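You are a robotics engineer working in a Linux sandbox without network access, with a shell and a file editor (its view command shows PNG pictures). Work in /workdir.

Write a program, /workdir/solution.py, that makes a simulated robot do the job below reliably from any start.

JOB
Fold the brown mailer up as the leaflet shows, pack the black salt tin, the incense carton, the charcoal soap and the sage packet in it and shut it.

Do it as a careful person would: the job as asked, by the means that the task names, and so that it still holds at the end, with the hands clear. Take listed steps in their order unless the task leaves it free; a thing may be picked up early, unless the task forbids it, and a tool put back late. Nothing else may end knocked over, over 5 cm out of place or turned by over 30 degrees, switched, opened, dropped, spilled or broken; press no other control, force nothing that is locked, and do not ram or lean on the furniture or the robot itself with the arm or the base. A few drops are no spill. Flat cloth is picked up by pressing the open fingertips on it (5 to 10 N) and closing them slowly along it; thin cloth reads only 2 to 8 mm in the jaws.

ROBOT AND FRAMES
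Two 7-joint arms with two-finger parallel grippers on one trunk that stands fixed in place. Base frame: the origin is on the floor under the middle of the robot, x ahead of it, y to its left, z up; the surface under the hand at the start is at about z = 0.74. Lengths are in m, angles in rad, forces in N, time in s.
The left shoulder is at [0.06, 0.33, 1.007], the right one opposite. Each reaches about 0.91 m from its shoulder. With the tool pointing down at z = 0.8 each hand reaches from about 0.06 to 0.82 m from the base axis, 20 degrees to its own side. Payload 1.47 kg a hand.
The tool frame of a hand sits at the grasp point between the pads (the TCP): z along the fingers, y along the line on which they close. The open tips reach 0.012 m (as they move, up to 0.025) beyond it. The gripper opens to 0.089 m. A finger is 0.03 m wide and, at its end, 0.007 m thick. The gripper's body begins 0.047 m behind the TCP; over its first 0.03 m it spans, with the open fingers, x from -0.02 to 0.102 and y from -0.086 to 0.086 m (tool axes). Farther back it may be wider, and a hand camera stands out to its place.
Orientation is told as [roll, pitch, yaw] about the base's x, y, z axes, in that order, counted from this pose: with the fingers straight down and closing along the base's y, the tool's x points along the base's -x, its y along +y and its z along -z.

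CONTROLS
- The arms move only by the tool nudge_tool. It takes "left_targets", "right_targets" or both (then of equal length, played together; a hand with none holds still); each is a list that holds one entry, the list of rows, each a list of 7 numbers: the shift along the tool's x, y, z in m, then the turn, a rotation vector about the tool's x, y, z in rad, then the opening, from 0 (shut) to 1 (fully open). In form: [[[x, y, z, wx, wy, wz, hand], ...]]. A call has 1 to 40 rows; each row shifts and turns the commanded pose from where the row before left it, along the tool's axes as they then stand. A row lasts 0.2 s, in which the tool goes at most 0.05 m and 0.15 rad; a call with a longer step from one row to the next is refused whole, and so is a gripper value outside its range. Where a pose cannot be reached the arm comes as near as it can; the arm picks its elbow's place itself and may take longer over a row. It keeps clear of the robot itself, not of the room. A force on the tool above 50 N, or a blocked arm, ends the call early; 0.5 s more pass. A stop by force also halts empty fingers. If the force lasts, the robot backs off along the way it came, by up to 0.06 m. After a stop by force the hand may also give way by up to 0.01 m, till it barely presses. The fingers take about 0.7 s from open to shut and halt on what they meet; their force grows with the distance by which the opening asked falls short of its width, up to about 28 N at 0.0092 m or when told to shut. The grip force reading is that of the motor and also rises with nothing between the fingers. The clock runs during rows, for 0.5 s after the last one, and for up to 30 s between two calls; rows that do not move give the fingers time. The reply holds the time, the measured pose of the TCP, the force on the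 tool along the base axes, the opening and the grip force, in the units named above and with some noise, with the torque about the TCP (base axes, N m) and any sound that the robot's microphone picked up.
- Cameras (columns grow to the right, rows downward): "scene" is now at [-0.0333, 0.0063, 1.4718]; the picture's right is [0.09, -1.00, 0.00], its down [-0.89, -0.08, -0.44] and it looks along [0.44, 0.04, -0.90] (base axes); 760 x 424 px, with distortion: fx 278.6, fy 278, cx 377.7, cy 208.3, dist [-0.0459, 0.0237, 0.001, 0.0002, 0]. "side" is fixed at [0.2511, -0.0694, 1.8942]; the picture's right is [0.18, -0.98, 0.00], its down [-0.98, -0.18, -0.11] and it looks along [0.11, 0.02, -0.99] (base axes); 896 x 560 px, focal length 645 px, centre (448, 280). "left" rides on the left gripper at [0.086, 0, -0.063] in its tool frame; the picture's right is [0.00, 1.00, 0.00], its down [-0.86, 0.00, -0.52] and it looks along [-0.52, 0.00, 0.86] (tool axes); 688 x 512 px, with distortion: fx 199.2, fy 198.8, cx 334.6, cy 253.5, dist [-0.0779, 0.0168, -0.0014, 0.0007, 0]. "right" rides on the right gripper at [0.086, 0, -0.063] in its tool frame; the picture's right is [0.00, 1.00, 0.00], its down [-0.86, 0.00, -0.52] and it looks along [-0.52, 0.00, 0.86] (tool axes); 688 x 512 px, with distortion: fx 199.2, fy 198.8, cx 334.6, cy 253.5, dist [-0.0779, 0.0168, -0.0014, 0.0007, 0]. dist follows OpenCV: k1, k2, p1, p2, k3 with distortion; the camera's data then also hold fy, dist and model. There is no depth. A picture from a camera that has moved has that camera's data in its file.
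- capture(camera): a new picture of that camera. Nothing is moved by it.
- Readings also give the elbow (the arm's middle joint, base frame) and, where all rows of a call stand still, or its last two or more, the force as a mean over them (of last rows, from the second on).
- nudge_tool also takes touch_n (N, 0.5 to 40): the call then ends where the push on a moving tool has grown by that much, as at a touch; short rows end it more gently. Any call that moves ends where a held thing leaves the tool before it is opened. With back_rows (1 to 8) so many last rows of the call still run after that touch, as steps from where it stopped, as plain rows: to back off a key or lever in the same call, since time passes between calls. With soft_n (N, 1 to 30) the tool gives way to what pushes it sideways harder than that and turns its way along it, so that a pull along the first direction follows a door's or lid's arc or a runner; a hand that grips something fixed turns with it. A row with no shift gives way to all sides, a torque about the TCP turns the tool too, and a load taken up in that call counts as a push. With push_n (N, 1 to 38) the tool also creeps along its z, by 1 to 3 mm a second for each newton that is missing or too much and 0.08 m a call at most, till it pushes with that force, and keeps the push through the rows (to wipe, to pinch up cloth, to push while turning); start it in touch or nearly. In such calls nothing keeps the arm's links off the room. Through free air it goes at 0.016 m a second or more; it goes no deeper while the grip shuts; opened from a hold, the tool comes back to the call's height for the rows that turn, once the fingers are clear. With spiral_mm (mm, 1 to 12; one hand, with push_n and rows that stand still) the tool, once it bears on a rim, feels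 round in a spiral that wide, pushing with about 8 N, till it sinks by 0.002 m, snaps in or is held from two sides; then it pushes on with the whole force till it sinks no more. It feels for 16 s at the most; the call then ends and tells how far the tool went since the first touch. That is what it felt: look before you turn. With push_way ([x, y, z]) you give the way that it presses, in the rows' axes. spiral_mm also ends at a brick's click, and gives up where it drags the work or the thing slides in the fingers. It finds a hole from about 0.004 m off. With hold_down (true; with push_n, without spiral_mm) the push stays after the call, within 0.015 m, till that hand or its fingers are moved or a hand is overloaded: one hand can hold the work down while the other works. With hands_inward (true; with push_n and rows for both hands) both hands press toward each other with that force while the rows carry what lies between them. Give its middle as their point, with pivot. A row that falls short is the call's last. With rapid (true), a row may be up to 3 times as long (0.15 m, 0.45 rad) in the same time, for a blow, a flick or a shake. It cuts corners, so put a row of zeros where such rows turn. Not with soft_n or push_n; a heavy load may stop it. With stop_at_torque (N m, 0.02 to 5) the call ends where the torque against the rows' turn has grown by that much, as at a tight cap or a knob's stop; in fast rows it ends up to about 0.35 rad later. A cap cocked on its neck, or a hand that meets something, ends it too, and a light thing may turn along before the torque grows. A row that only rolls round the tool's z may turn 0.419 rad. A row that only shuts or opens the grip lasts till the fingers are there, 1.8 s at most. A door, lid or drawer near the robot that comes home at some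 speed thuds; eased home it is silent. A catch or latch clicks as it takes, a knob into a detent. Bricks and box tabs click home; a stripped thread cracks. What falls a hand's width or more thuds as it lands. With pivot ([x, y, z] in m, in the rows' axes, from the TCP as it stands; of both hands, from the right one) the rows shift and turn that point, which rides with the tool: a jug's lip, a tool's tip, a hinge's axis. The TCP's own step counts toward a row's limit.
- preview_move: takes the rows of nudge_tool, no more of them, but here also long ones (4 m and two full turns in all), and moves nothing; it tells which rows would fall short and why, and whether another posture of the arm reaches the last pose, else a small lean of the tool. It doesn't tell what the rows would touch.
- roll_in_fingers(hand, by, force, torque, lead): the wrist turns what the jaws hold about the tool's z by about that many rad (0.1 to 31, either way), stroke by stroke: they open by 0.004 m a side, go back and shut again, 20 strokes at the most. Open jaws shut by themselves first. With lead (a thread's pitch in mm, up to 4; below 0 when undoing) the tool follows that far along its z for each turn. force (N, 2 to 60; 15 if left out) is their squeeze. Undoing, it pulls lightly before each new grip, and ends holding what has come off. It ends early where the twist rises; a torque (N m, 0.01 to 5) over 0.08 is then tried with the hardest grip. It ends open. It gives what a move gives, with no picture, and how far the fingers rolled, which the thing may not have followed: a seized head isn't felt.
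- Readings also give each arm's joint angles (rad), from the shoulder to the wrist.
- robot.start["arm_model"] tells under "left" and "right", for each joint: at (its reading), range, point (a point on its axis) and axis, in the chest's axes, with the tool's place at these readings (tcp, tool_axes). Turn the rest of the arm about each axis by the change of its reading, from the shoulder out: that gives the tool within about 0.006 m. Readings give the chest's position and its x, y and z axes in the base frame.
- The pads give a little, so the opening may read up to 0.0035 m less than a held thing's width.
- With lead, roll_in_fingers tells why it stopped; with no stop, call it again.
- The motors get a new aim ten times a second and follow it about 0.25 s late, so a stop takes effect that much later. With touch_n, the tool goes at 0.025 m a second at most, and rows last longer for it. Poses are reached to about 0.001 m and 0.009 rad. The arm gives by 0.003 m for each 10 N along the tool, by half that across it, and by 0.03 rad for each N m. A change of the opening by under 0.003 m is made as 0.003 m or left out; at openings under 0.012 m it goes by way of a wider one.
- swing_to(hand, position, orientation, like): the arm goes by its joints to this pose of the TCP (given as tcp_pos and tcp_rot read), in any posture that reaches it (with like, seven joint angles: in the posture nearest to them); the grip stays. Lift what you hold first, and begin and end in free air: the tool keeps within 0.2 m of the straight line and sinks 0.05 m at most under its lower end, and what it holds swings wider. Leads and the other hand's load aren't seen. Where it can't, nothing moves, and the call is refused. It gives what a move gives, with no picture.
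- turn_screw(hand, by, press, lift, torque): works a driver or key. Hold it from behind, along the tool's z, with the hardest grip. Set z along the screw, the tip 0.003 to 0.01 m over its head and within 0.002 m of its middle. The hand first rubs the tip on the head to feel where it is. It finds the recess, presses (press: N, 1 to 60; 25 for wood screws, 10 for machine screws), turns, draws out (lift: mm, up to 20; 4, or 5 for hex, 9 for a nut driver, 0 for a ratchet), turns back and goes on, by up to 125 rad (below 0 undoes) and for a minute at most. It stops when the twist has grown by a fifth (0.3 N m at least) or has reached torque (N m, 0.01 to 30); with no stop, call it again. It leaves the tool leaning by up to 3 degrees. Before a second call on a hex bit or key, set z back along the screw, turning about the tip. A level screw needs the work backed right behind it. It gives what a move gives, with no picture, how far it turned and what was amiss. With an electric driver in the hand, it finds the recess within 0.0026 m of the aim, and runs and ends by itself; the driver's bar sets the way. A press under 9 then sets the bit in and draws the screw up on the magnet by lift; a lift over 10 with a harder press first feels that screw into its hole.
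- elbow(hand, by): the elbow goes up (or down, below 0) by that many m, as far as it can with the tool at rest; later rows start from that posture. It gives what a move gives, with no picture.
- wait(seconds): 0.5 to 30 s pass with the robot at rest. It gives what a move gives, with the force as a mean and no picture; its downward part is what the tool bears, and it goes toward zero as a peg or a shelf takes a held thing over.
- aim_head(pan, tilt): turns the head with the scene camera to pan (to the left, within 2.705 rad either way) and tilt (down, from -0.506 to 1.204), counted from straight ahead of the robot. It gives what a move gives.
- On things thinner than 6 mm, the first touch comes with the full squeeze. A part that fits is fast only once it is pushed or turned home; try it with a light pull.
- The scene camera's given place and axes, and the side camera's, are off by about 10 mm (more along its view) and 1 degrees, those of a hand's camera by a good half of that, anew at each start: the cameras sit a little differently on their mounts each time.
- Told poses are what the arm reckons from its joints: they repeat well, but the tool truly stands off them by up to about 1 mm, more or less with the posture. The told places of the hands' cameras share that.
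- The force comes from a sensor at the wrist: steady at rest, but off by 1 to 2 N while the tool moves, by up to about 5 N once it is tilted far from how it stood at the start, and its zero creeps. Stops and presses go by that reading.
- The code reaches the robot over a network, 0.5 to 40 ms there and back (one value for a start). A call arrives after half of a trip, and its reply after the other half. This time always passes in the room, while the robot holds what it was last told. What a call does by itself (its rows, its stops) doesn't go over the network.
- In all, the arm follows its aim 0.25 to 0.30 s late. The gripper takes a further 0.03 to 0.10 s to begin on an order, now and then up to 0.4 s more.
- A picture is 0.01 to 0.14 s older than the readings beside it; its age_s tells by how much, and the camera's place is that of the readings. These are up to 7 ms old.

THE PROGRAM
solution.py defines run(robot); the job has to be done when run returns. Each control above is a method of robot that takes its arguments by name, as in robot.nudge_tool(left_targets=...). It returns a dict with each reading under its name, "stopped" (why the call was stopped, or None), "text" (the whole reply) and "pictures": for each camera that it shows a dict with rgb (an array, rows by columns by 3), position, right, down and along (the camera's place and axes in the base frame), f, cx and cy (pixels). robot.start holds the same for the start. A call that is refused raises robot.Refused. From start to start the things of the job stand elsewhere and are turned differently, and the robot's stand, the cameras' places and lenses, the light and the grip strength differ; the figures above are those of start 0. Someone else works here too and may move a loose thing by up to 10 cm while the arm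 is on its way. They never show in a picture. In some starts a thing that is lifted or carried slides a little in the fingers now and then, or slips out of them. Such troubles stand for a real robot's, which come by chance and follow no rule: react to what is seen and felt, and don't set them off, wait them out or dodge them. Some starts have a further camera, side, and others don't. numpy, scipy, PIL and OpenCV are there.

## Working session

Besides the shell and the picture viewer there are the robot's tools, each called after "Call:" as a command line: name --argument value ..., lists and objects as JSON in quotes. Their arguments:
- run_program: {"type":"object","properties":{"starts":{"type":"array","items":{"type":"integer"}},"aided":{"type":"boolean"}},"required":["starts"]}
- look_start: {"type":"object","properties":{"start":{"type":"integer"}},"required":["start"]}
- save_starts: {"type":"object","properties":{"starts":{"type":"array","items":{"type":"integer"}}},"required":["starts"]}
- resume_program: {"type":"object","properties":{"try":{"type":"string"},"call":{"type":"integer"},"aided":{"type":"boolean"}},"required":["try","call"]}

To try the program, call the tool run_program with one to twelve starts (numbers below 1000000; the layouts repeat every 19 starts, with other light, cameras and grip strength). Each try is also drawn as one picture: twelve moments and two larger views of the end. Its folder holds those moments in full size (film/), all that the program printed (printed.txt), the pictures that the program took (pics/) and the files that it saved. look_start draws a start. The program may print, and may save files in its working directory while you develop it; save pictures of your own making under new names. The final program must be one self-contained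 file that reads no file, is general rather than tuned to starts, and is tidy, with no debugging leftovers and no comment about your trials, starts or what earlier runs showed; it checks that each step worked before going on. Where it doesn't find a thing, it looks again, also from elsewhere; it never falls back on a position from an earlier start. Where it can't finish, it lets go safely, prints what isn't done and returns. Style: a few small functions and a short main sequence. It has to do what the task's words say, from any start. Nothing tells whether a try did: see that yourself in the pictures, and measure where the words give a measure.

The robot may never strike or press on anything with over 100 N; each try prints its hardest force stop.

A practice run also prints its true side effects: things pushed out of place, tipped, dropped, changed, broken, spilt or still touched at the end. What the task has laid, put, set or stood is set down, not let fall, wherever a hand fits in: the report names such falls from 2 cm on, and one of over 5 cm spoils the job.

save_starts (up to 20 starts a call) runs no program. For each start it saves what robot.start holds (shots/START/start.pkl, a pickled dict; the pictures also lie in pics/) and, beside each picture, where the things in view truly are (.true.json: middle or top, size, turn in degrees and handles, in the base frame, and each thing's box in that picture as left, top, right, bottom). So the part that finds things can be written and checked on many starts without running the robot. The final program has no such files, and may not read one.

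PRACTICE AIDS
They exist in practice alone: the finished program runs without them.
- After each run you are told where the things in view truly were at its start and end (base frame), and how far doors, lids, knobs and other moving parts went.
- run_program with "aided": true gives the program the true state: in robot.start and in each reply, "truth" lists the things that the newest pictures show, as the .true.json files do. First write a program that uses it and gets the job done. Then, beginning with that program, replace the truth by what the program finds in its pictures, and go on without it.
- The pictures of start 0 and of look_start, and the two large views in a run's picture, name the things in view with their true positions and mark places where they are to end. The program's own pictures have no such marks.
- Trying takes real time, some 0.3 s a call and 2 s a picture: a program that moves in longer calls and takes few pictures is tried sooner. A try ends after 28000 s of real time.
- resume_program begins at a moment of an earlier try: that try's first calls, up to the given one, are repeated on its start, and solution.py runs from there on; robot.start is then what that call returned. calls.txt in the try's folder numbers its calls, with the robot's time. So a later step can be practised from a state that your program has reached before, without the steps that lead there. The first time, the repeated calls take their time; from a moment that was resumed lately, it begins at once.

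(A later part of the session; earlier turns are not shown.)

View /workdir/tmp/side0.jpg

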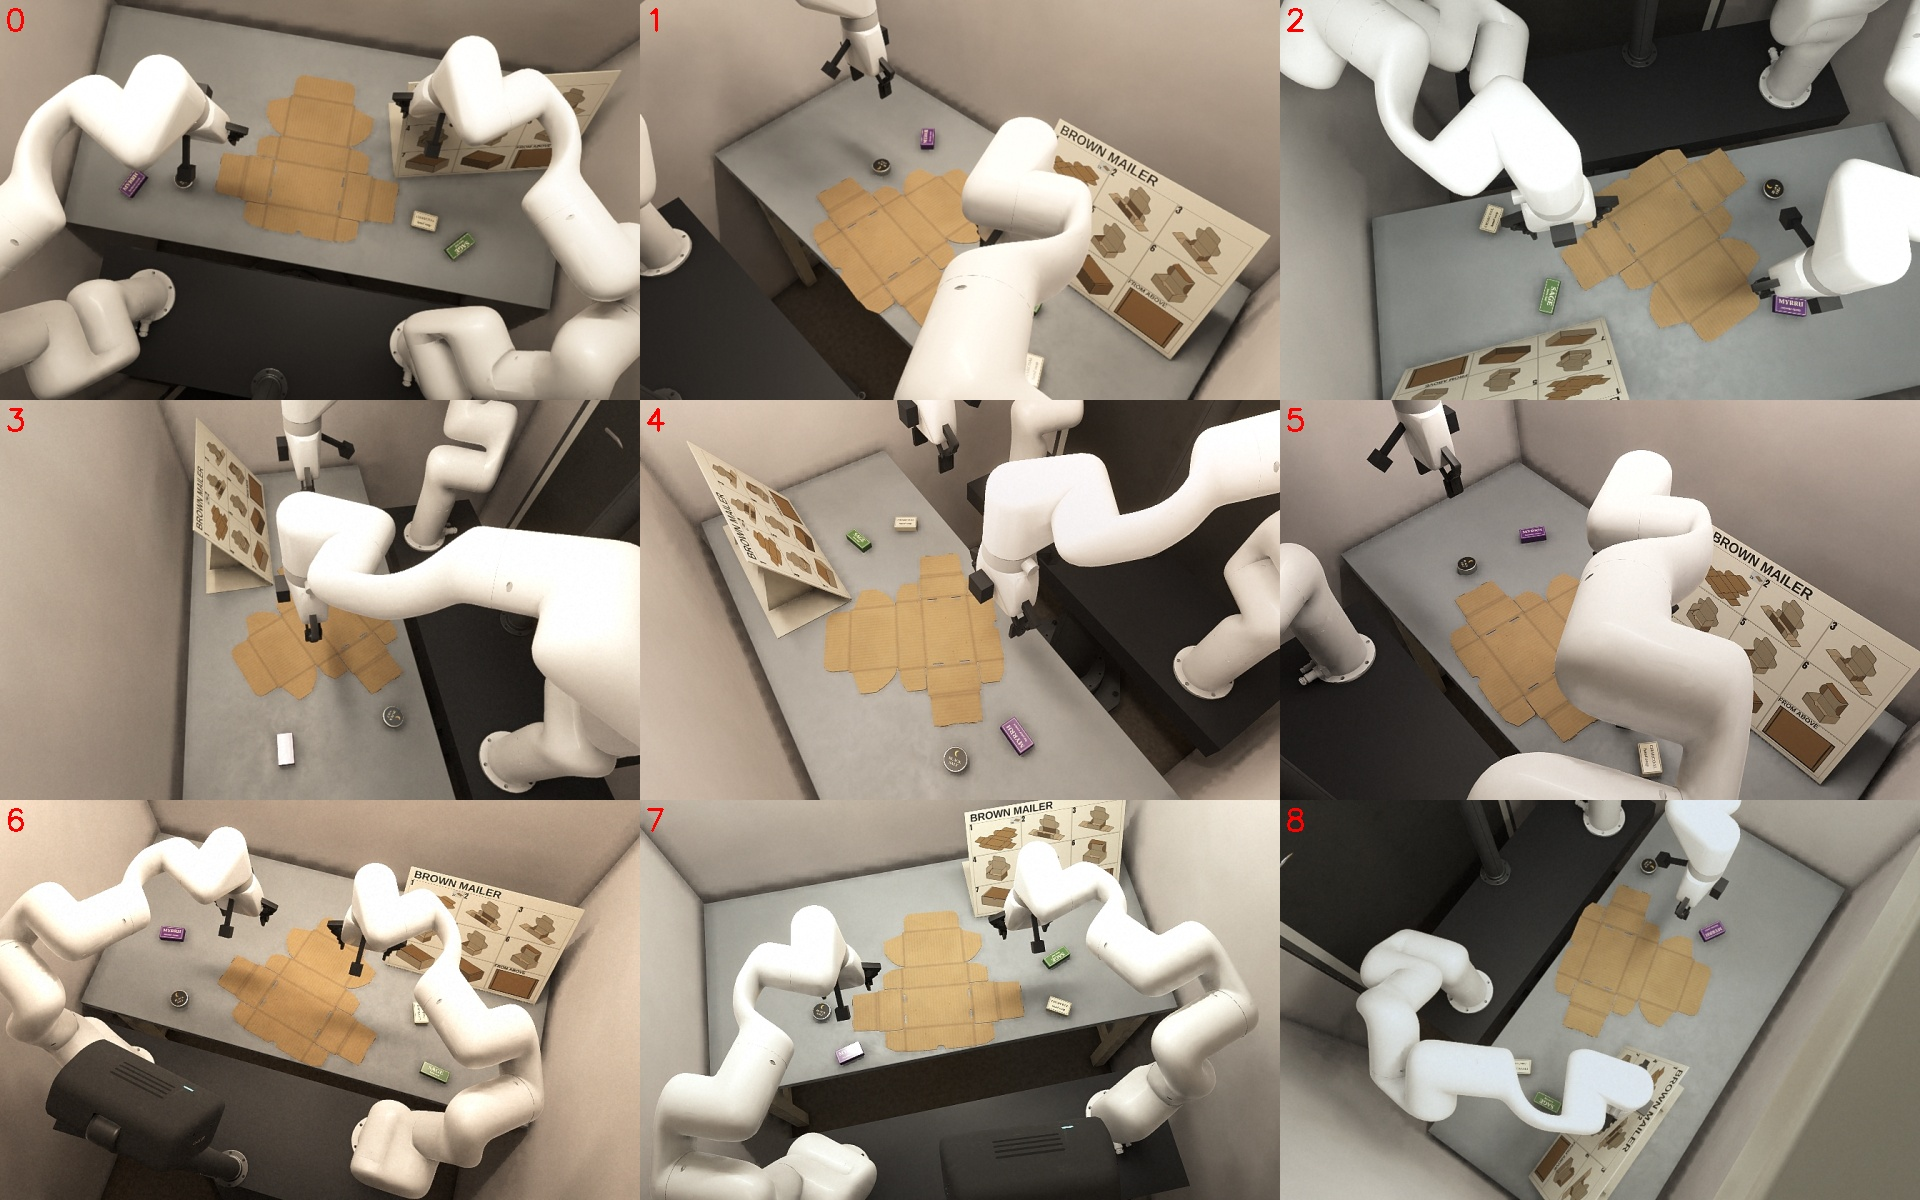

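View /workdir/tmp/side1.jpg

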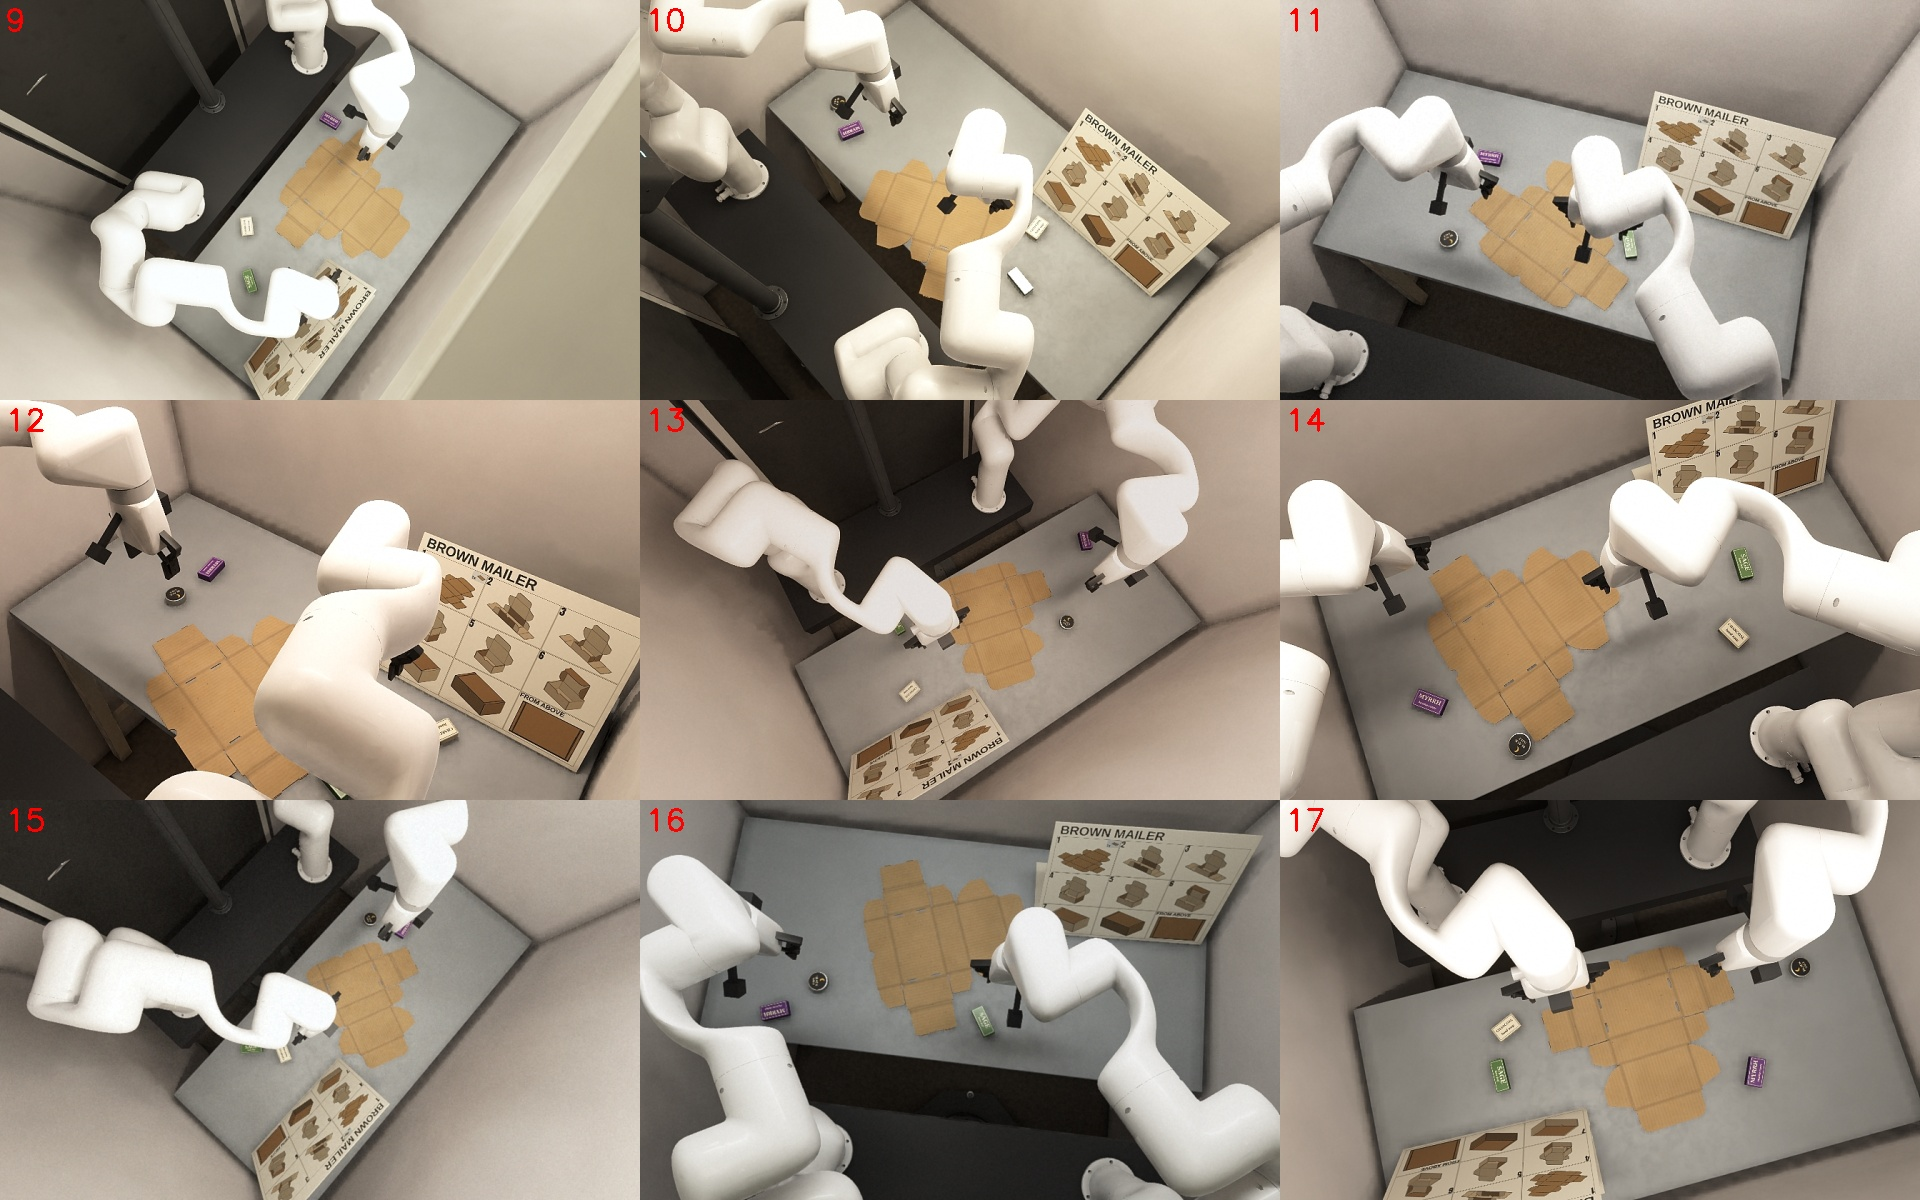

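```bash
cd /workdir; python3 - <<'E'
import json,glob,pickle, numpy as np
from collections import defaultdict
acc=defaultdict(list)
for s in range(19):
    things={}
    for f in glob.glob(f'shots/{s}/pics/*.true.json'):
        for t in json.load(open(f))['things']:
            things[t['name']]=t
    m=things['brown mailer']; c=np.array(m['centre']); 
    # refine yaw from axis
    a=np.radians(m['yaw']+90)
    R=np.array([[np.cos(a),-np.sin(a),0],[np.sin(a),np.cos(a),0],[0,0,1]])
    for n,t in things.items():
        if 'moves' in t:
            acc[n].append(np.r_[R.T@(np.array(t['centre'])-c),R.T@(np.array(t['pivot'])-c),R.T@np.array(t['axis']),R.T@(np.array(t['handles'][0])-c) if 'handles' in t else [0,0,0], t['shut_open'],t['now']])
np.set_printoptions(suppress=True,precision=4,linewidth=200)
for n,v in acc.items():
    print(n,len(v),np.mean(v,0))
E
python3 - <<'E'
import cv2
a=cv2.imread('/workdir/shots/12/pics/000_side.png'); b=cv2.imread('/workdir/shots/16/pics/000_side.png')
cv2.imwrite('/workdir/tmp/l.png',cv2.resize(b[10:220,560:880],None,fx=4,fy=4,interpolation=cv2.INTER_CUBIC))
E
```

```text
brown mailer right lid wing 12 [ 0.1745 -0.1053  0.      0.1725 -0.082   0.     -0.9993  0.0001  0.      0.1859 -0.1281  0.     90.      0.      0.    ]
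brown mailer right back ear 13 [ 0.0864 -0.1149  0.      0.0886 -0.0898  0.     -0.9996 -0.0017  0.      0.0827 -0.1344  0.     90.      0.      0.    ]
brown mailer right inner wall 14 [-0.     -0.194   0.      0.0001 -0.163   0.     -0.9991 -0.0013  0.      0.0002 -0.2174  0.     90.      0.      0.    ]
brown mailer right wall top 13 [ 0.0002 -0.1597  0.      0.0001 -0.1562  0.     -0.9991 -0.0016  0.      0.      0.      0.     90.      0.      0.    ]
brown mailer left inner wall 13 [ 0.0001  0.1941  0.     -0.0001  0.1631  0.      1.      0.0023  0.     -0.0001  0.2175  0.     90.      0.      0.    ]
brown mailer left wall top 16 [-0.      0.1599  0.      0.      0.1565  0.      1.0003  0.0019  0.      0.      0.      0.     90.      0.      0.    ]
brown mailer left outer wall 15 [ 0.0001  0.125   0.      0.0001  0.0933  0.      1.0006  0.0002  0.      0.      0.      0.     90.      0.      0.    ]
brown mailer right outer wall 14 [ 0.     -0.1249  0.     -0.     -0.0932  0.     -0.9994 -0.0015  0.      0.      0.      0.     90.      0.      0.    ]
brown mailer left back ear 15 [ 0.0866  0.1151  0.      0.0887  0.0899  0.      1.0005  0.001   0.      0.0827  0.1345  0.     90.      0.      0.    ]
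brown mailer left lid wing 7 [ 0.1748  0.1049  0.      0.1728  0.0814  0.      1.0002 -0.0019  0.      0.1863  0.1276  0.     90.      0.      0.    ]
brown mailer tuck flap 6 [ 0.2571 -0.0007  0.      0.229  -0.0006  0.     -0.0021 -0.9999  0.      0.2773 -0.0007  0.     90.      0.      0.    ]
brown mailer lid 10 [ 0.1745 -0.0001  0.      0.1195  0.      0.      0.0007 -0.9992  0.      0.      0.      0.     90.      0.      0.    ]
brown mailer back wall 13 [ 0.0882  0.0001  0.      0.0563  0.0001  0.      0.0007 -1.      0.      0.      0.      0.     90.      0.      0.    ]
brown mailer right front ear 7 [-0.087  -0.1147  0.     -0.0891 -0.0895  0.     -0.999   0.0032  0.     -0.083  -0.1339  0.     90.      0.      0.    ]
brown mailer left front ear 11 [-0.0864  0.1152  0.     -0.0886  0.0902  0.      1.0009 -0.0005  0.     -0.0827  0.1345  0.     90.      0.      0.    ]
brown mailer front wall 6 [-0.0878  0.0002  0.     -0.0563  0.0004  0.     -0.0013  1.0016  0.      0.      0.      0.     90.      0.      0.    ]
```

View /workdir/tmp/l.png

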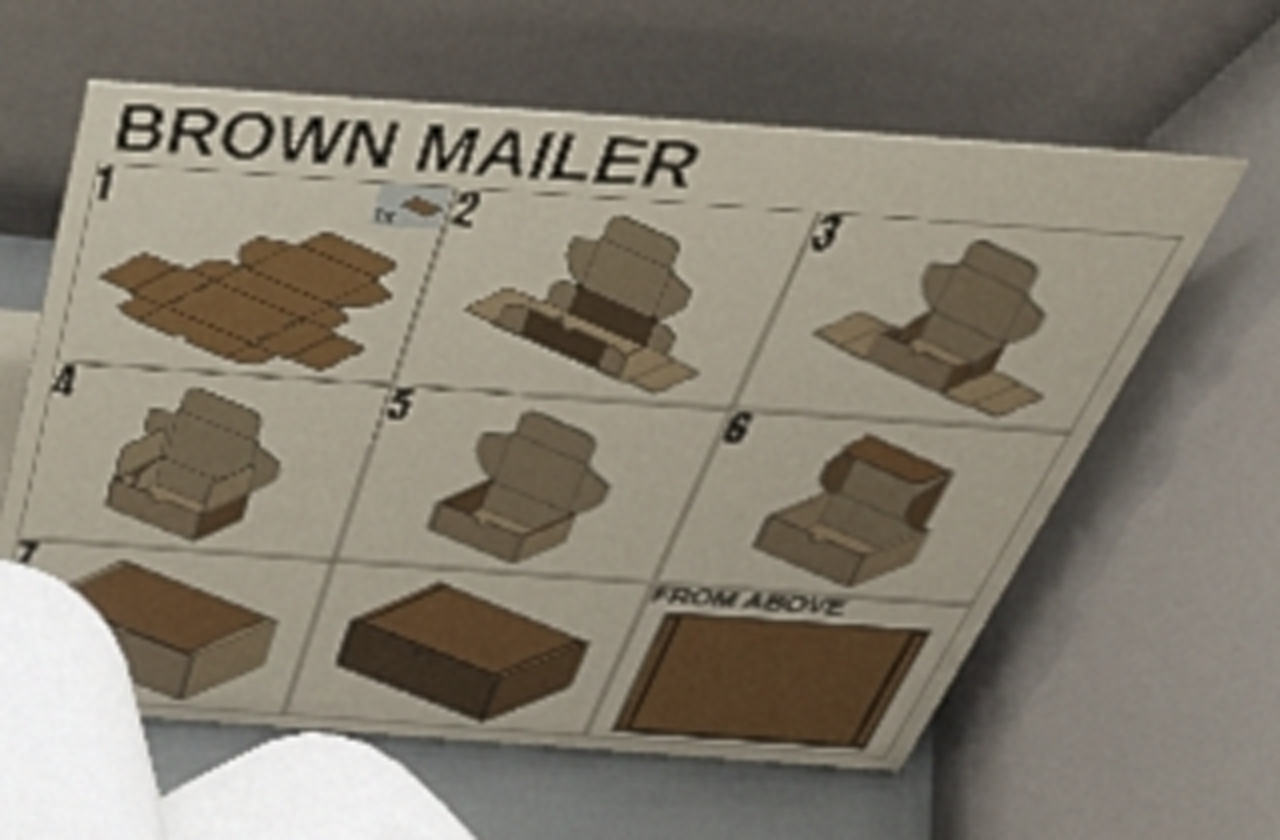

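```bash
mkdir -p /workdir/dev; cd /workdir/dev; cat > lib0.py <<'E'
import numpy as np, cv2, json, time
from scipy.spatial.transform import Rotation as Rot, Slerp
np.set_printoptions(suppress=True, precision=4, linewidth=200)
R0 = np.diag([-1., 1., -1.])
def rpy2R(r): return Rot.from_euler('xyz', r).as_matrix() @ R0
def R2rpy(R): return Rot.from_matrix(R @ R0).as_euler('xyz')
def rx(a): return Rot.from_euler('x', a, degrees=True).as_matrix()
def ry(a): return Rot.from_euler('y', a, degrees=True).as_matrix()
def rz(a): return Rot.from_euler('z', a, degrees=True).as_matrix()
A = lambda *v: np.array(v, float)
class Bot:
    def __init__(s, robot):
        s.r = robot; s.last = robot.start
        s.cmd = {}; s.g = {}
        for h in ('left', 'right'):
            s.sync(h); s.g[h] = min(1., s.last[h + '_opening'] / 0.0888)
    def pose(s, h): return np.array(s.last[h + '_tcp_pos']), rpy2R(s.last[h + '_tcp_rot'])
    def sync(s, h): s.cmd[h] = s.pose(h)
    def path(s, h, way, step=0.04, turn=0.13):
        p, R = s.cmd[h]; g = s.g[h]; out = []
        for w in way:
            q = p if w[0] is None else np.array(w[0], float); Q = R if len(w) < 2 or w[1] is None else w[1]
            g = g if len(w) < 3 or w[2] is None else w[2]
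            rv = Rot.from_matrix(R.T @ Q).as_rotvec()
            n = max(1, int(np.ceil(max(np.linalg.norm(q - p) / step, np.linalg.norm(rv) / turn))))
            for i in range(1, n + 1):
                out.append((p + (q - p) * i / n, R @ Rot.from_rotvec(rv * i / n).as_matrix(), g))
            p, R = q, Q
        return out
    def move(s, left=None, right=None, step=0.04, turn=0.13, **kw):
        paths = {h: s.path(h, w, step, turn) for h, w in (('left', left), ('right', right)) if w}
        n = max(len(p) for p in paths.values())
        for p in paths.values(): p += [p[-1]] * (n - len(p))
        for k in range(0, n, 40):
            args = {}
            for h, path in paths.items():
                p, R = s.cmd[h]; rows = []
                for q, Q, g in path[k:k + 40]:
                    rows.append([*(R.T @ (q - p)), *Rot.from_matrix(R.T @ Q).as_rotvec(), g]); p, R = q, Q
                s.cmd[h] = (p, R); s.g[h] = g
                args[h + '_targets'] = [[[float(x) for x in r] for r in rows]]
            s.last = s.r.nudge_tool(**args, **kw)
            if s.last['stopped']:
                print('STOPPED', s.last['stopped'])
                for h in paths: s.sync(h)
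                break
        return s.last
    def snap(s, cam):
        s.last_pic = s.r.capture(camera=cam)
        return s.last_pic
E
cat > e1.py <<'E'
def run(robot):
    b = Bot(robot)
    print([k for k in robot.start], dir(robot))
    t=time.time()
    r = b.move(left=[(A(.42,.05,.93), R0@np.eye(3), 0)], right=[(A(.50,-.38,.97), ry(-45)@R0, 1)])
    print(time.time()-t); print(r['text']); print(list(r), list(r['pictures']))
    for c in ('left','right','scene'):
        t=time.time(); r=b.snap(c); print(c, time.time()-t, list(r))
    print(r['text'])
    r = b.move(left=[(A(.40,.0,.86), ry(31)@R0, 1)])
    b.snap('left')
    r = b.move(left=[(A(.34,.15,.80), ry(31)@R0, 1)])
    b.snap('left')
    r = b.move(left=[(A(.50,.0,.86), ry(31)@R0, 1)])
    b.snap('left')
    r = b.move(left=[(A(.28,.0,.83), ry(31)@R0, 1)])
    b.snap('left')
    # look at the right gripper from the left camera
    r = b.move(left=[(A(.40,.10,.92), rz(-90)@ry(-59)@R0, 1)], right=[(A(.40,-.08,.90), rz(90)@R0, 0)])
    print(r['text'])
    b.snap('left')
    r = b.move(right=[(None, rz(90)@R0, 1)]*5)
    b.snap('left')
    r = b.move(right=[(None, R0, 0)])
    b.snap('left')
    print(r['text'])
E
cat > mk.sh <<'E'
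#!/bin/bash
cd /workdir/dev; cat "$@" > /workdir/solution.py; python3 -m py_compile /workdir/solution.py && echo ok
E
chmod +x mk.sh; ./mk.sh lib0.py e1.py
```

```text
ok
```

Call:
run_program --starts '[0]' --aided true

```text
start 0: the program ran to its end; ended at 19 s after 18 calls; force stops 0; side effects: none; picture: runs/002_start0/film.png
truly, at the start (base frame, m): brown mailer middle [0.389, -0.002, 0.741], turned -90.0 degrees; black salt tin middle [0.355, 0.302, 0.749], turned -117.0 degrees; brown mailer inside top [0.393, -0.002, 0.743], turned -90.0 degrees; incense carton middle [0.323, 0.426, 0.749], turned -26.0 degrees; charcoal soap middle [0.357, -0.302, 0.749], turned -95.0 degrees; sage packet middle [0.313, -0.397, 0.749], turned 138.0 degrees; leaflet middle [0.595, -0.393, 0.873], turned -77.0 degrees; brown mailer right lid wing middle [0.563, -0.107, 0.741], turned to 0.0 degrees (shut 90.0, open 0.0); brown mailer right back ear middle [0.475, -0.117, 0.741], turned to 0.0 degrees (shut 90.0, open 0.0); brown mailer right inner wall middle [0.389, -0.196, 0.741], turned to 0.0 degrees (shut 90.0, open 0.0); brown mailer right wall top middle [0.389, -0.162, 0.741], turned to 0.0 degrees (shut 90.0, open 0.0); brown mailer left inner wall middle [0.389, 0.192, 0.741], turned to 0.0 degrees (shut 90.0, open 0.0); brown mailer left wall top middle [0.389, 0.158, 0.741], turned to 0.0 degrees (shut 90.0, open 0.0); brown mailer left outer wall middle [0.389, 0.123, 0.741], turned to -0.0 degrees (shut 90.0, open 0.0); brown mailer right outer wall middle [0.389, -0.127, 0.741], turned to -0.0 degrees (shut 90.0, open 0.0); brown mailer left back ear middle [0.475, 0.113, 0.741], turned to 0.0 degrees (shut 90.0, open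 0.0)
truly, at the end (base frame, m): brown mailer middle [0.389, -0.002, 0.741], turned -90.0 degrees; black salt tin middle [0.355, 0.302, 0.749], turned -117.0 degrees; brown mailer inside top [0.393, -0.002, 0.743], turned -90.0 degrees; incense carton middle [0.323, 0.426, 0.749], turned -26.0 degrees; charcoal soap middle [0.357, -0.302, 0.749], turned -95.0 degrees; sage packet middle [0.313, -0.397, 0.749], turned 138.0 degrees; brown mailer front wall middle [0.301, -0.002, 0.741], turned to 0.0 degrees (shut 90.0, open 0.0); brown mailer left front ear middle [0.302, 0.113, 0.741], turned to -0.0 degrees (shut 90.0, open 0.0); brown mailer left outer wall middle [0.389, 0.123, 0.741], turned to -0.0 degrees (shut 90.0, open 0.0); brown mailer left wall top middle [0.389, 0.158, 0.741], turned to 0.0 degrees (shut 90.0, open 0.0); brown mailer back wall middle [0.477, -0.002, 0.741], turned to -0.0 degrees (shut 90.0, open 0.0); brown mailer right inner wall middle [0.389, -0.196, 0.741], turned to 0.0 degrees (shut 90.0, open 0.0); brown mailer left back ear middle [0.475, 0.113, 0.741], turned to 0.0 degrees (shut 90.0, open 0.0); brown mailer right wall top middle [0.389, -0.162, 0.741], turned to 0.0 degrees (shut 90.0, open 0.0); brown mailer left inner wall middle [0.389, 0.192, 0.741], turned to 0.0 degrees (shut 90.0, open 0.0); brown mailer right front ear middle [0.302, -0.117, 0.741], turned to -0.0 degrees (shut 90.0, open 0.0)
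truly, parts that move: brown mailer right lid wing turns from 90 (shut) to 0 (open) degrees: 0 at the start, 0 to 0 on the way, 0 at the end; brown mailer right back ear turns from 90 (shut) to 0 (open) degrees: 0 at the start, 0 to 0 on the way, 0 at the end; brown mailer right inner wall turns from 90 (shut) to 0 (open) degrees: 0 at the start, 0 to 0 on the way, 0 at the end; brown mailer right wall top turns from 90 (shut) to 0 (open) degrees: 0 at the start, 0 to 0 on the way, 0 at the end; brown mailer left inner wall turns from 90 (shut) to 0 (open) degrees: 0 at the start, 0 to 0 on the way, 0 at the end; brown mailer left wall top turns from 90 (shut) to 0 (open) degrees: 0 at the start, 0 to 0 on the way, 0 at the end; brown mailer left outer wall turns from 90 (shut) to 0 (open) degrees: -0 at the start, -0 to -0 on the way, -0 at the end; brown mailer right outer wall turns from 90 (shut) to 0 (open) degrees: -0 at the start, -0 to -0 on the way, -0 at the end

left 0.5038599967956543 ['stopped', 'text', 'taken', 'truth', 'pictures']
right 0.41690921783447266 ['stopped', 'text', 'taken', 'truth', 'pictures']
scene 0.4011518955230713 ['stopped', 'text', 'taken', 'truth', 'pictures']
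taken
STOPPED stopped in row 10 (left hand): the arm was blocked (forearm on something outside); the commanded pose is now the measured one
time: 13.9
left_tcp_pos: [0.3343, 0.0434, 0.8719]
left_tcp_rot: [-0.34, -0.155, -0.656]
left_force: [0.4, 0.0, -0.2]
left_ft_torque: [-0.05, 0.06, -0.04]
left_opening: 0.0888
left_gripper_force: 0.1
left_joint angles: [-1.052, 1.082, 1.73, 2.534, -0.995, 0.916, -2.447]
left_elbow: [0.231, 0.5259, 1.1519]
right_tcp_pos: [0.4447, -0.2143, 0.9313]
right_tcp_rot: [-0.169, -0.34, 0.932]
right_force: [0.5, -0.6, -0.2]
right_ft_torque: [0.08, 0.06, 0.04]
right_opening: 0.0
right_gripper_force: 19.5
right_joint angles: [-1.742, 0.88, 2.056, 2.608, -1.03, 0.86, -3.04]
right_elbow: [0.07, -0.5451, 1.2131]
left joints allow a turn about the tool's z of: [0.698, -6.283]
right joints allow a turn about the tool's z of: [6.283, -0.175]
the left forearm leant on something, up to 53 N
chest position: [-0.0001, 0.0001, 1.007]
chest axes: [[1.0, -0.0001, 0.0], [0.0001, 1.0, -0.0001], [0.0, 0.0001, 1.0]]
head pan, tilt: [0.093, 1.112]
hardest press of base, trunk or arm so far: 46 N
stops so far: 1
stopped in row 10 (left hand): the arm was blocked (forearm on something outside); the commanded pose is now the measured one
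STOPPED stopped in row 2 (right hand): the arm was blocked (forearm on something outside); the commanded pose is now the measured one
time: 18.9
left_tcp_pos: [0.3342, 0.043, 0.8726]
left_tcp_rot: [-0.339, -0.155, -0.656]
left_force: [0.1, 0.2, 0.6]
left_ft_torque: [-0.04, 0.0, -0.03]
left_opening: 0.0888
left_gripper_force: 0.1
left_joint angles: [-1.073, 0.984, 1.735, 2.543, -0.909, 0.843, -2.501]
left_elbow: [0.22, 0.5159, 1.1761]
right_tcp_pos: [0.4466, -0.2057, 0.9336]
right_tcp_rot: [-0.002, 0.002, 0.002]
right_force: [0.3, -0.2, -0.1]
right_ft_torque: [0.03, 0.05, 0.0]
right_opening: 0.0
right_gripper_force: 23.0
right_joint angles: [-1.477, 0.564, 1.929, 2.292, -0.583, 1.143, -2.365]
right_elbow: [0.1219, -0.4661, 1.2649]
right joints allow a turn about the tool's z of: [5.76, -1.047]
chest position: [-0.0001, -0.0001, 1.007]
chest axes: [[1.0, 0.0, 0.0], [0.0, 1.0, 0.0001], [0.0, -0.0001, 1.0]]
head pan, tilt: [0.093, 1.112]
hardest press of base, trunk or arm so far: 96 N
stops so far: 2
```

```bash
cd /workdir; ls -R runs/002_start0 | head -70; cat runs/002_start0/printed.txt | head -50; cat runs/002_start0/calls.txt
```

```text
runs/002_start0:
calls.txt
film
film.png
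pics
printed.txt
solution.py

runs/002_start0/film:
00_0s.png
01_0s.png
02_2s.png
03_2s.png
04_9s.png
05_9s.png
06_14s.png
07_14s.png
08_19s.png
09_19s.png
10_19s.png
11_19s.png

runs/002_start0/pics:
000_left.json
000_left.png
000_right.json
000_right.png
000_scene.json
000_scene.png
000_side.json
000_side.png
002_left.json
002_left.png
003_right.json
003_right.png
004_scene.json
004_scene.png
006_left.json
006_left.png
008_left.json
008_left.png
010_left.json
010_left.png
013_left.json
013_left.png
016_left.json
016_left.png
018_left.json
018_left.png
021_left.json
021_left.png
['stopped', 'text', 'time', 'left_tcp_pos', 'left_tcp_rot', 'left_force', 'left_ft_torque', 'left_opening', 'left_gripper_force', 'left_joint angles', 'left_elbow', 'right_tcp_pos', 'right_tcp_rot', 'right_force', 'right_ft_torque', 'right_opening', 'right_gripper_force', 'right_joint angles', 'right_elbow', 'chest position', 'chest axes', 'head pan, tilt', 'truth', 'pictures', 'arm_model'] ['Refused', '__class__', '__copy__', '__deepcopy__', '__delattr__', '__dict__', '__dir__', '__doc__', '__eq__', '__firstlineno__', '__format__', '__ge__', '__getattr__', '__getattribute__', '__getstate__', '__gt__', '__hash__', '__init__', '__init_subclass__', '__le__', '__lt__', '__module__', '__ne__', '__new__', '__reduce__', '__reduce_ex__', '__repr__', '__setattr__', '__sizeof__', '__static_attributes__', '__str__', '__subclasshook__', '__weakref__', '_answer', '_n', 'start']
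1.1574325561523438
time: 2.0
left_tcp_pos: [0.4202, 0.0499, 0.9292]
left_tcp_rot: [0.002, 0.004, 0.0]
left_force: [0.1, -0.1, 0.0]
left_ft_torque: [0.01, 0.01, 0.0]
left_opening: 0.0
left_gripper_force: 23.1
left_joint angles: [1.094, 0.0, -0.435, 2.152, 0.002, 0.993, -2.482]
left_elbow: [0.102, 0.298, 1.3001]
right_tcp_pos: [0.4996, -0.3804, 0.97]
right_tcp_rot: [-0.004, -0.789, 0.007]
right_force: [0.1, -0.8, -0.3]
right_ft_torque: [0.08, -0.02, 0.07]
right_opening: 0.0888
right_gripper_force: 0.1
right_joint angles: [-2.234, 0.887, 2.004, 2.67, -1.56, 0.499, -2.217]
right_elbow: [-0.0339, -0.5271, 1.209]
left joints allow a turn about the tool's z of: [0.524, -5.411]
right joints allow a turn about the tool's z of: [6.283, -0.698]
chest position: [-0.0001, -0.0, 1.007]
chest axes: [[1.0, -0.0001, 0.0], [0.0001, 1.0, 0.0], [0.0, 0.0, 1.0]]
head pan, tilt: [0.093, 1.112]
['stopped', 'text', 'time', 'left_tcp_pos', 'left_tcp_rot', 'left_force', 'left_ft_torque', 'left_opening', 'left_gripper_force', 'left_joint angles', 'left_elbow', 'right_tcp_pos', 'right_tcp_rot', 'right_force', 'right_ft_torque', 'right_opening', 'right_gripper_force', 'right_joint angles', 'right_elbow', "left joints allow a turn about the tool's z of", "right joints allow a turn about the tool's z of", 'chest position', 'chest axes', 'head pan, tilt', 'truth', 'pictures'] []
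left 0.5038599967956543 ['stopped', 'text', 'taken', 'truth', 'pictures']
right 0.41690921783447266 ['stopped', 'text', 'taken', 'truth', 'pictures']
scene 0.4011518955230713 ['stopped', 'text', 'taken', 'truth', 'pictures']
taken
STOPPED stopped in row 10 (left hand): the arm was blocked (forearm on something outside); the commanded pose is now the measured one
time: 13.9
left_tcp_pos: [0.3343, 0.0434, 0.8719]
left_tcp_rot: [-0.34, -0.155, -0.656]
left_force: [0.4, 0.0, -0.2]
left_ft_torque: [-0.05, 0.06, -0.04]
left_opening: 0.0888
left_gripper_force: 0.1
left_joint angles: [-1.052, 1.082, 1.73, 2.534, -0.995, 0.916, -2.447]
left_elbow: [0.231, 0.5259, 1.1519]
right_tcp_pos: [0.4447, -0.2143, 0.9313]
right_tcp_rot: [-0.169, -0.34, 0.932]
right_force: [0.5, -0.6, -0.2]
right_ft_torque: [0.08, 0.06, 0.04]
right_opening: 0.0
right_gripper_force: 19.5
right_joint angles: [-1.742, 0.88, 2.056, 2.608, -1.03, 0.86, -3.04]
right_elbow: [0.07, -0.5451, 1.2131]
left joints allow a turn about the tool's z of: [0.698, -6.283]
right joints allow a turn about the tool's z of: [6.283, -0.175]
the left forearm leant on something, up to 53 N
1 2.0 s nudge_tool
2 2.0 s capture
3 2.1 s capture
4 2.1 s capture
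5 3.7 s nudge_tool
6 3.7 s capture
7 5.3 s nudge_tool
8 5.3 s capture
9 7.0 s nudge_tool
10 7.1 s capture
11 8.8 s nudge_tool
12 8.9 s capture
13 13.9 s nudge_tool
14 13.9 s capture
15 16.7 s nudge_tool
16 16.8 s capture
17 18.9 s nudge_tool
18 18.9 s capture
```

View /workdir/runs/002_start0/film.png

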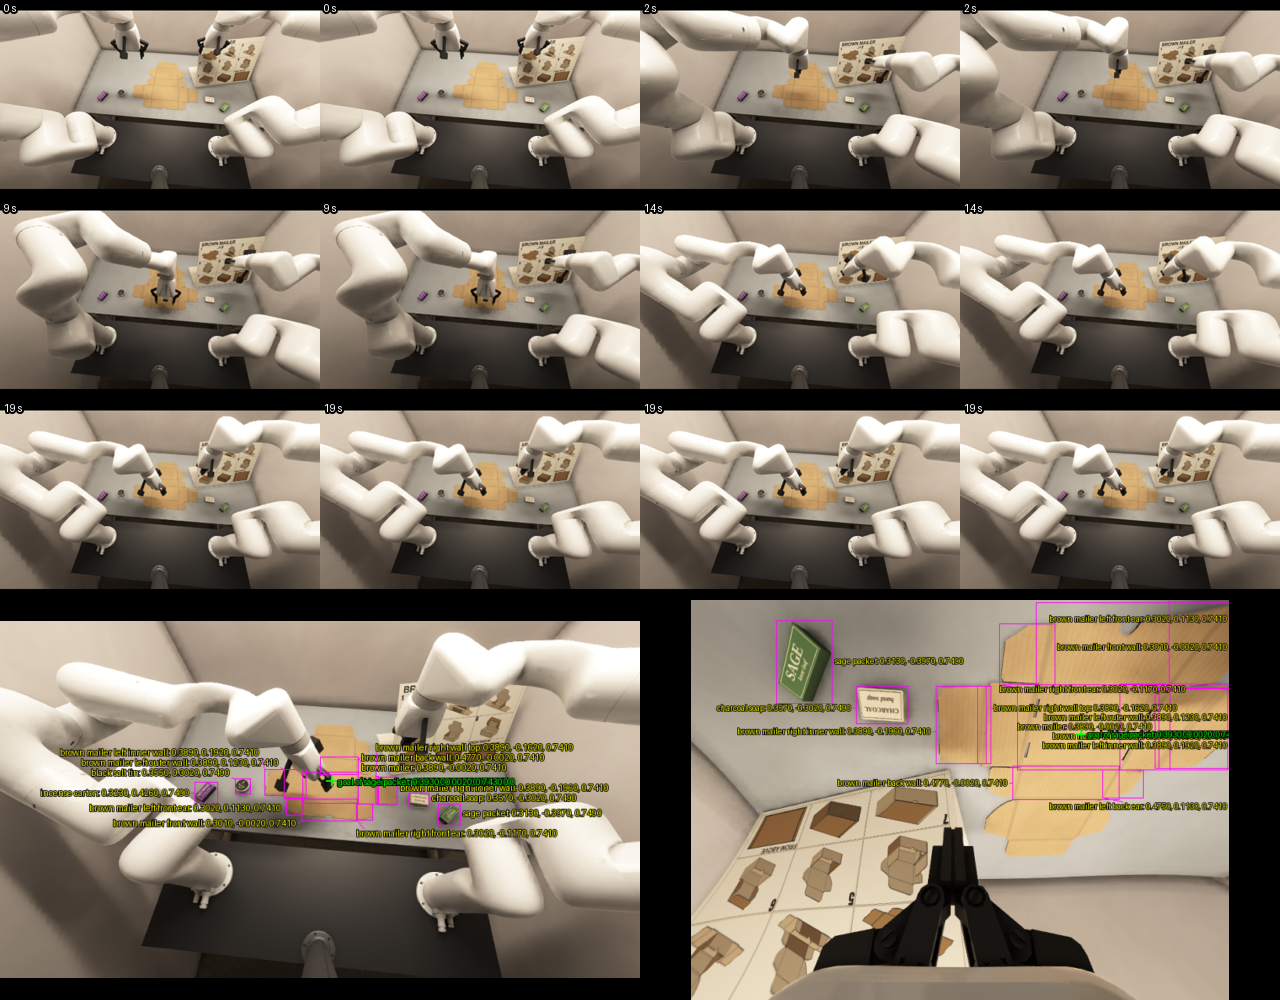

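```bash
cd /workdir; python3 - <<'E'
import cv2,numpy as np
p='runs/002_start0/pics/'
ims=[cv2.rotate(cv2.imread(p+n+'.png'),cv2.ROTATE_180) for n in ('003_right','006_left','008_left','010_left','013_left','002_left')]
cv2.imwrite('tmp/a.png',np.vstack([np.hstack(ims[:3]),np.hstack(ims[3:])]))
E
```

```text
(no output)
```

View /workdir/tmp/a.png

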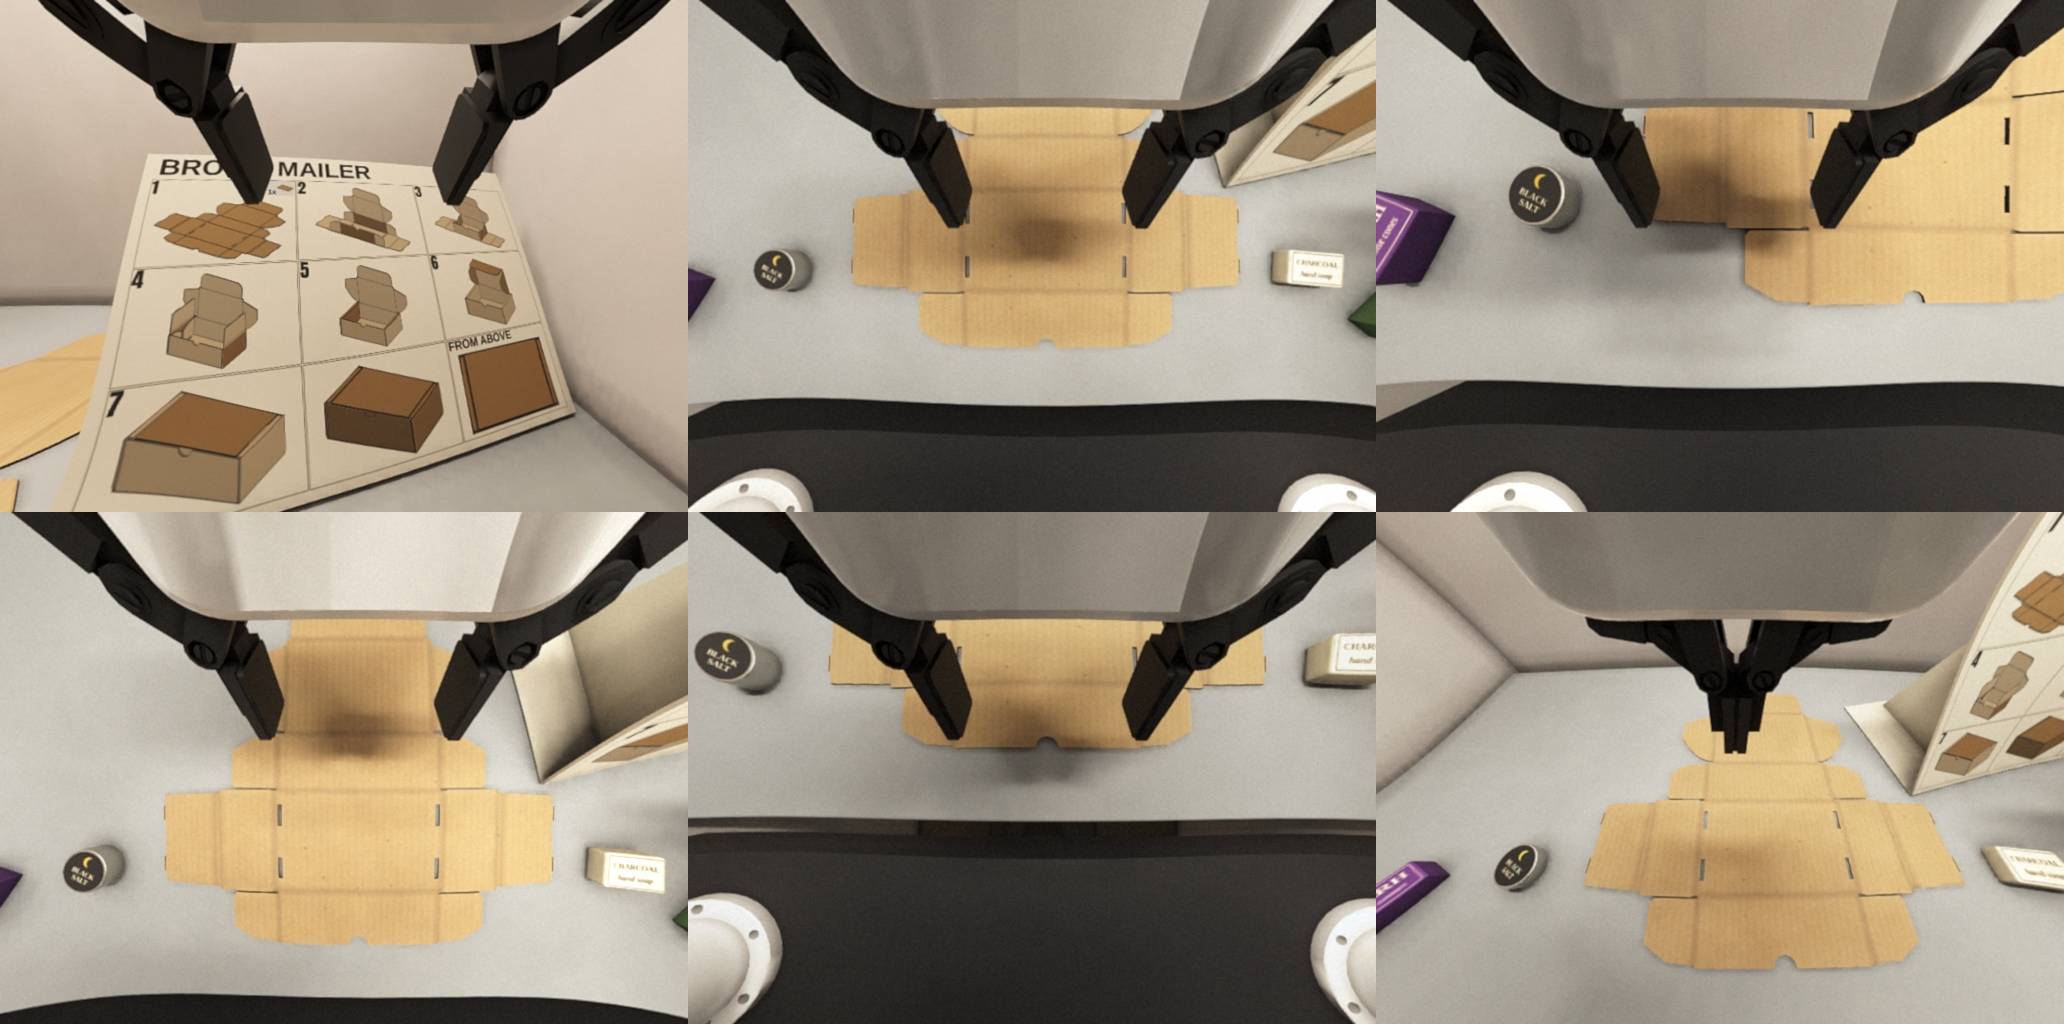

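```bash
cd /workdir; cat > dev/vis.py <<'E'
import numpy as np, cv2, json
def load(path):
    c=json.load(open(path+'.json')); c['rgb']=cv2.imread(path+'.png')[:,:,::-1].copy(); return c
def project(c,P):
    P=np.asarray(P,float)-np.array(c['position'])
    x,y,z=P@np.array(c['right']),P@np.array(c['down']),P@np.array(c['along'])
    x,y=x/z,y/z
    k1,k2,p1,p2,k3=c.get('dist',[0]*5)
    r2=x*x+y*y; k=1+k1*r2+k2*r2**2+k3*r2**3
    xd=x*k+2*p1*x*y+p2*(r2+2*x*x); yd=y*k+p1*(r2+2*y*y)+2*p2*x*y
    return np.stack([c['f']*xd+c['cx'],c.get('fy',c['f'])*yd+c['cy']],-1)
def ortho(c,ctr,yaw,xr,yr,res,z=0.743):
    xs=np.arange(xr[1],xr[0],-res); ys=np.arange(yr[1],yr[0],-res)
    X,Y=np.meshgrid(xs,ys,indexing='ij'); a=np.radians(yaw)
    P=np.stack([ctr[0]+X*np.cos(a)-Y*np.sin(a),ctr[1]+X*np.sin(a)+Y*np.cos(a),np.full_like(X,z)],-1)
    uv=project(c,P).astype(np.float32)
    return cv2.remap(c['rgb'],uv[...,0],uv[...,1],cv2.INTER_CUBIC)
E
cd dev; python3 - <<'E'
from vis import *
c=load('../runs/002_start0/pics/010_left')
res=0.0004
im=ortho(c,(0.389,-0.002),0,(-.14,.30),(-.25,.25),res)[:,:,::-1].copy()
for v in np.arange(-.24,.301,.02):
    r=int(round((.30-v)/res)); cv2.line(im,(0,r),(12,r),(255,0,0),1); cv2.putText(im,'%d'%round(v*1000),(14,r+4),0,.4,(255,0,0),1)
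    q=int(round((.25-v)/res)); cv2.line(im,(q,im.shape[0]),(q,im.shape[0]-12),(255,0,0),1); cv2.putText(im,'%d'%round(v*1000),(q-10,im.shape[0]-15),0,.4,(255,0,0),1)
cv2.imwrite('../tmp/a.png',im)
E
```

```text
(no output)
```

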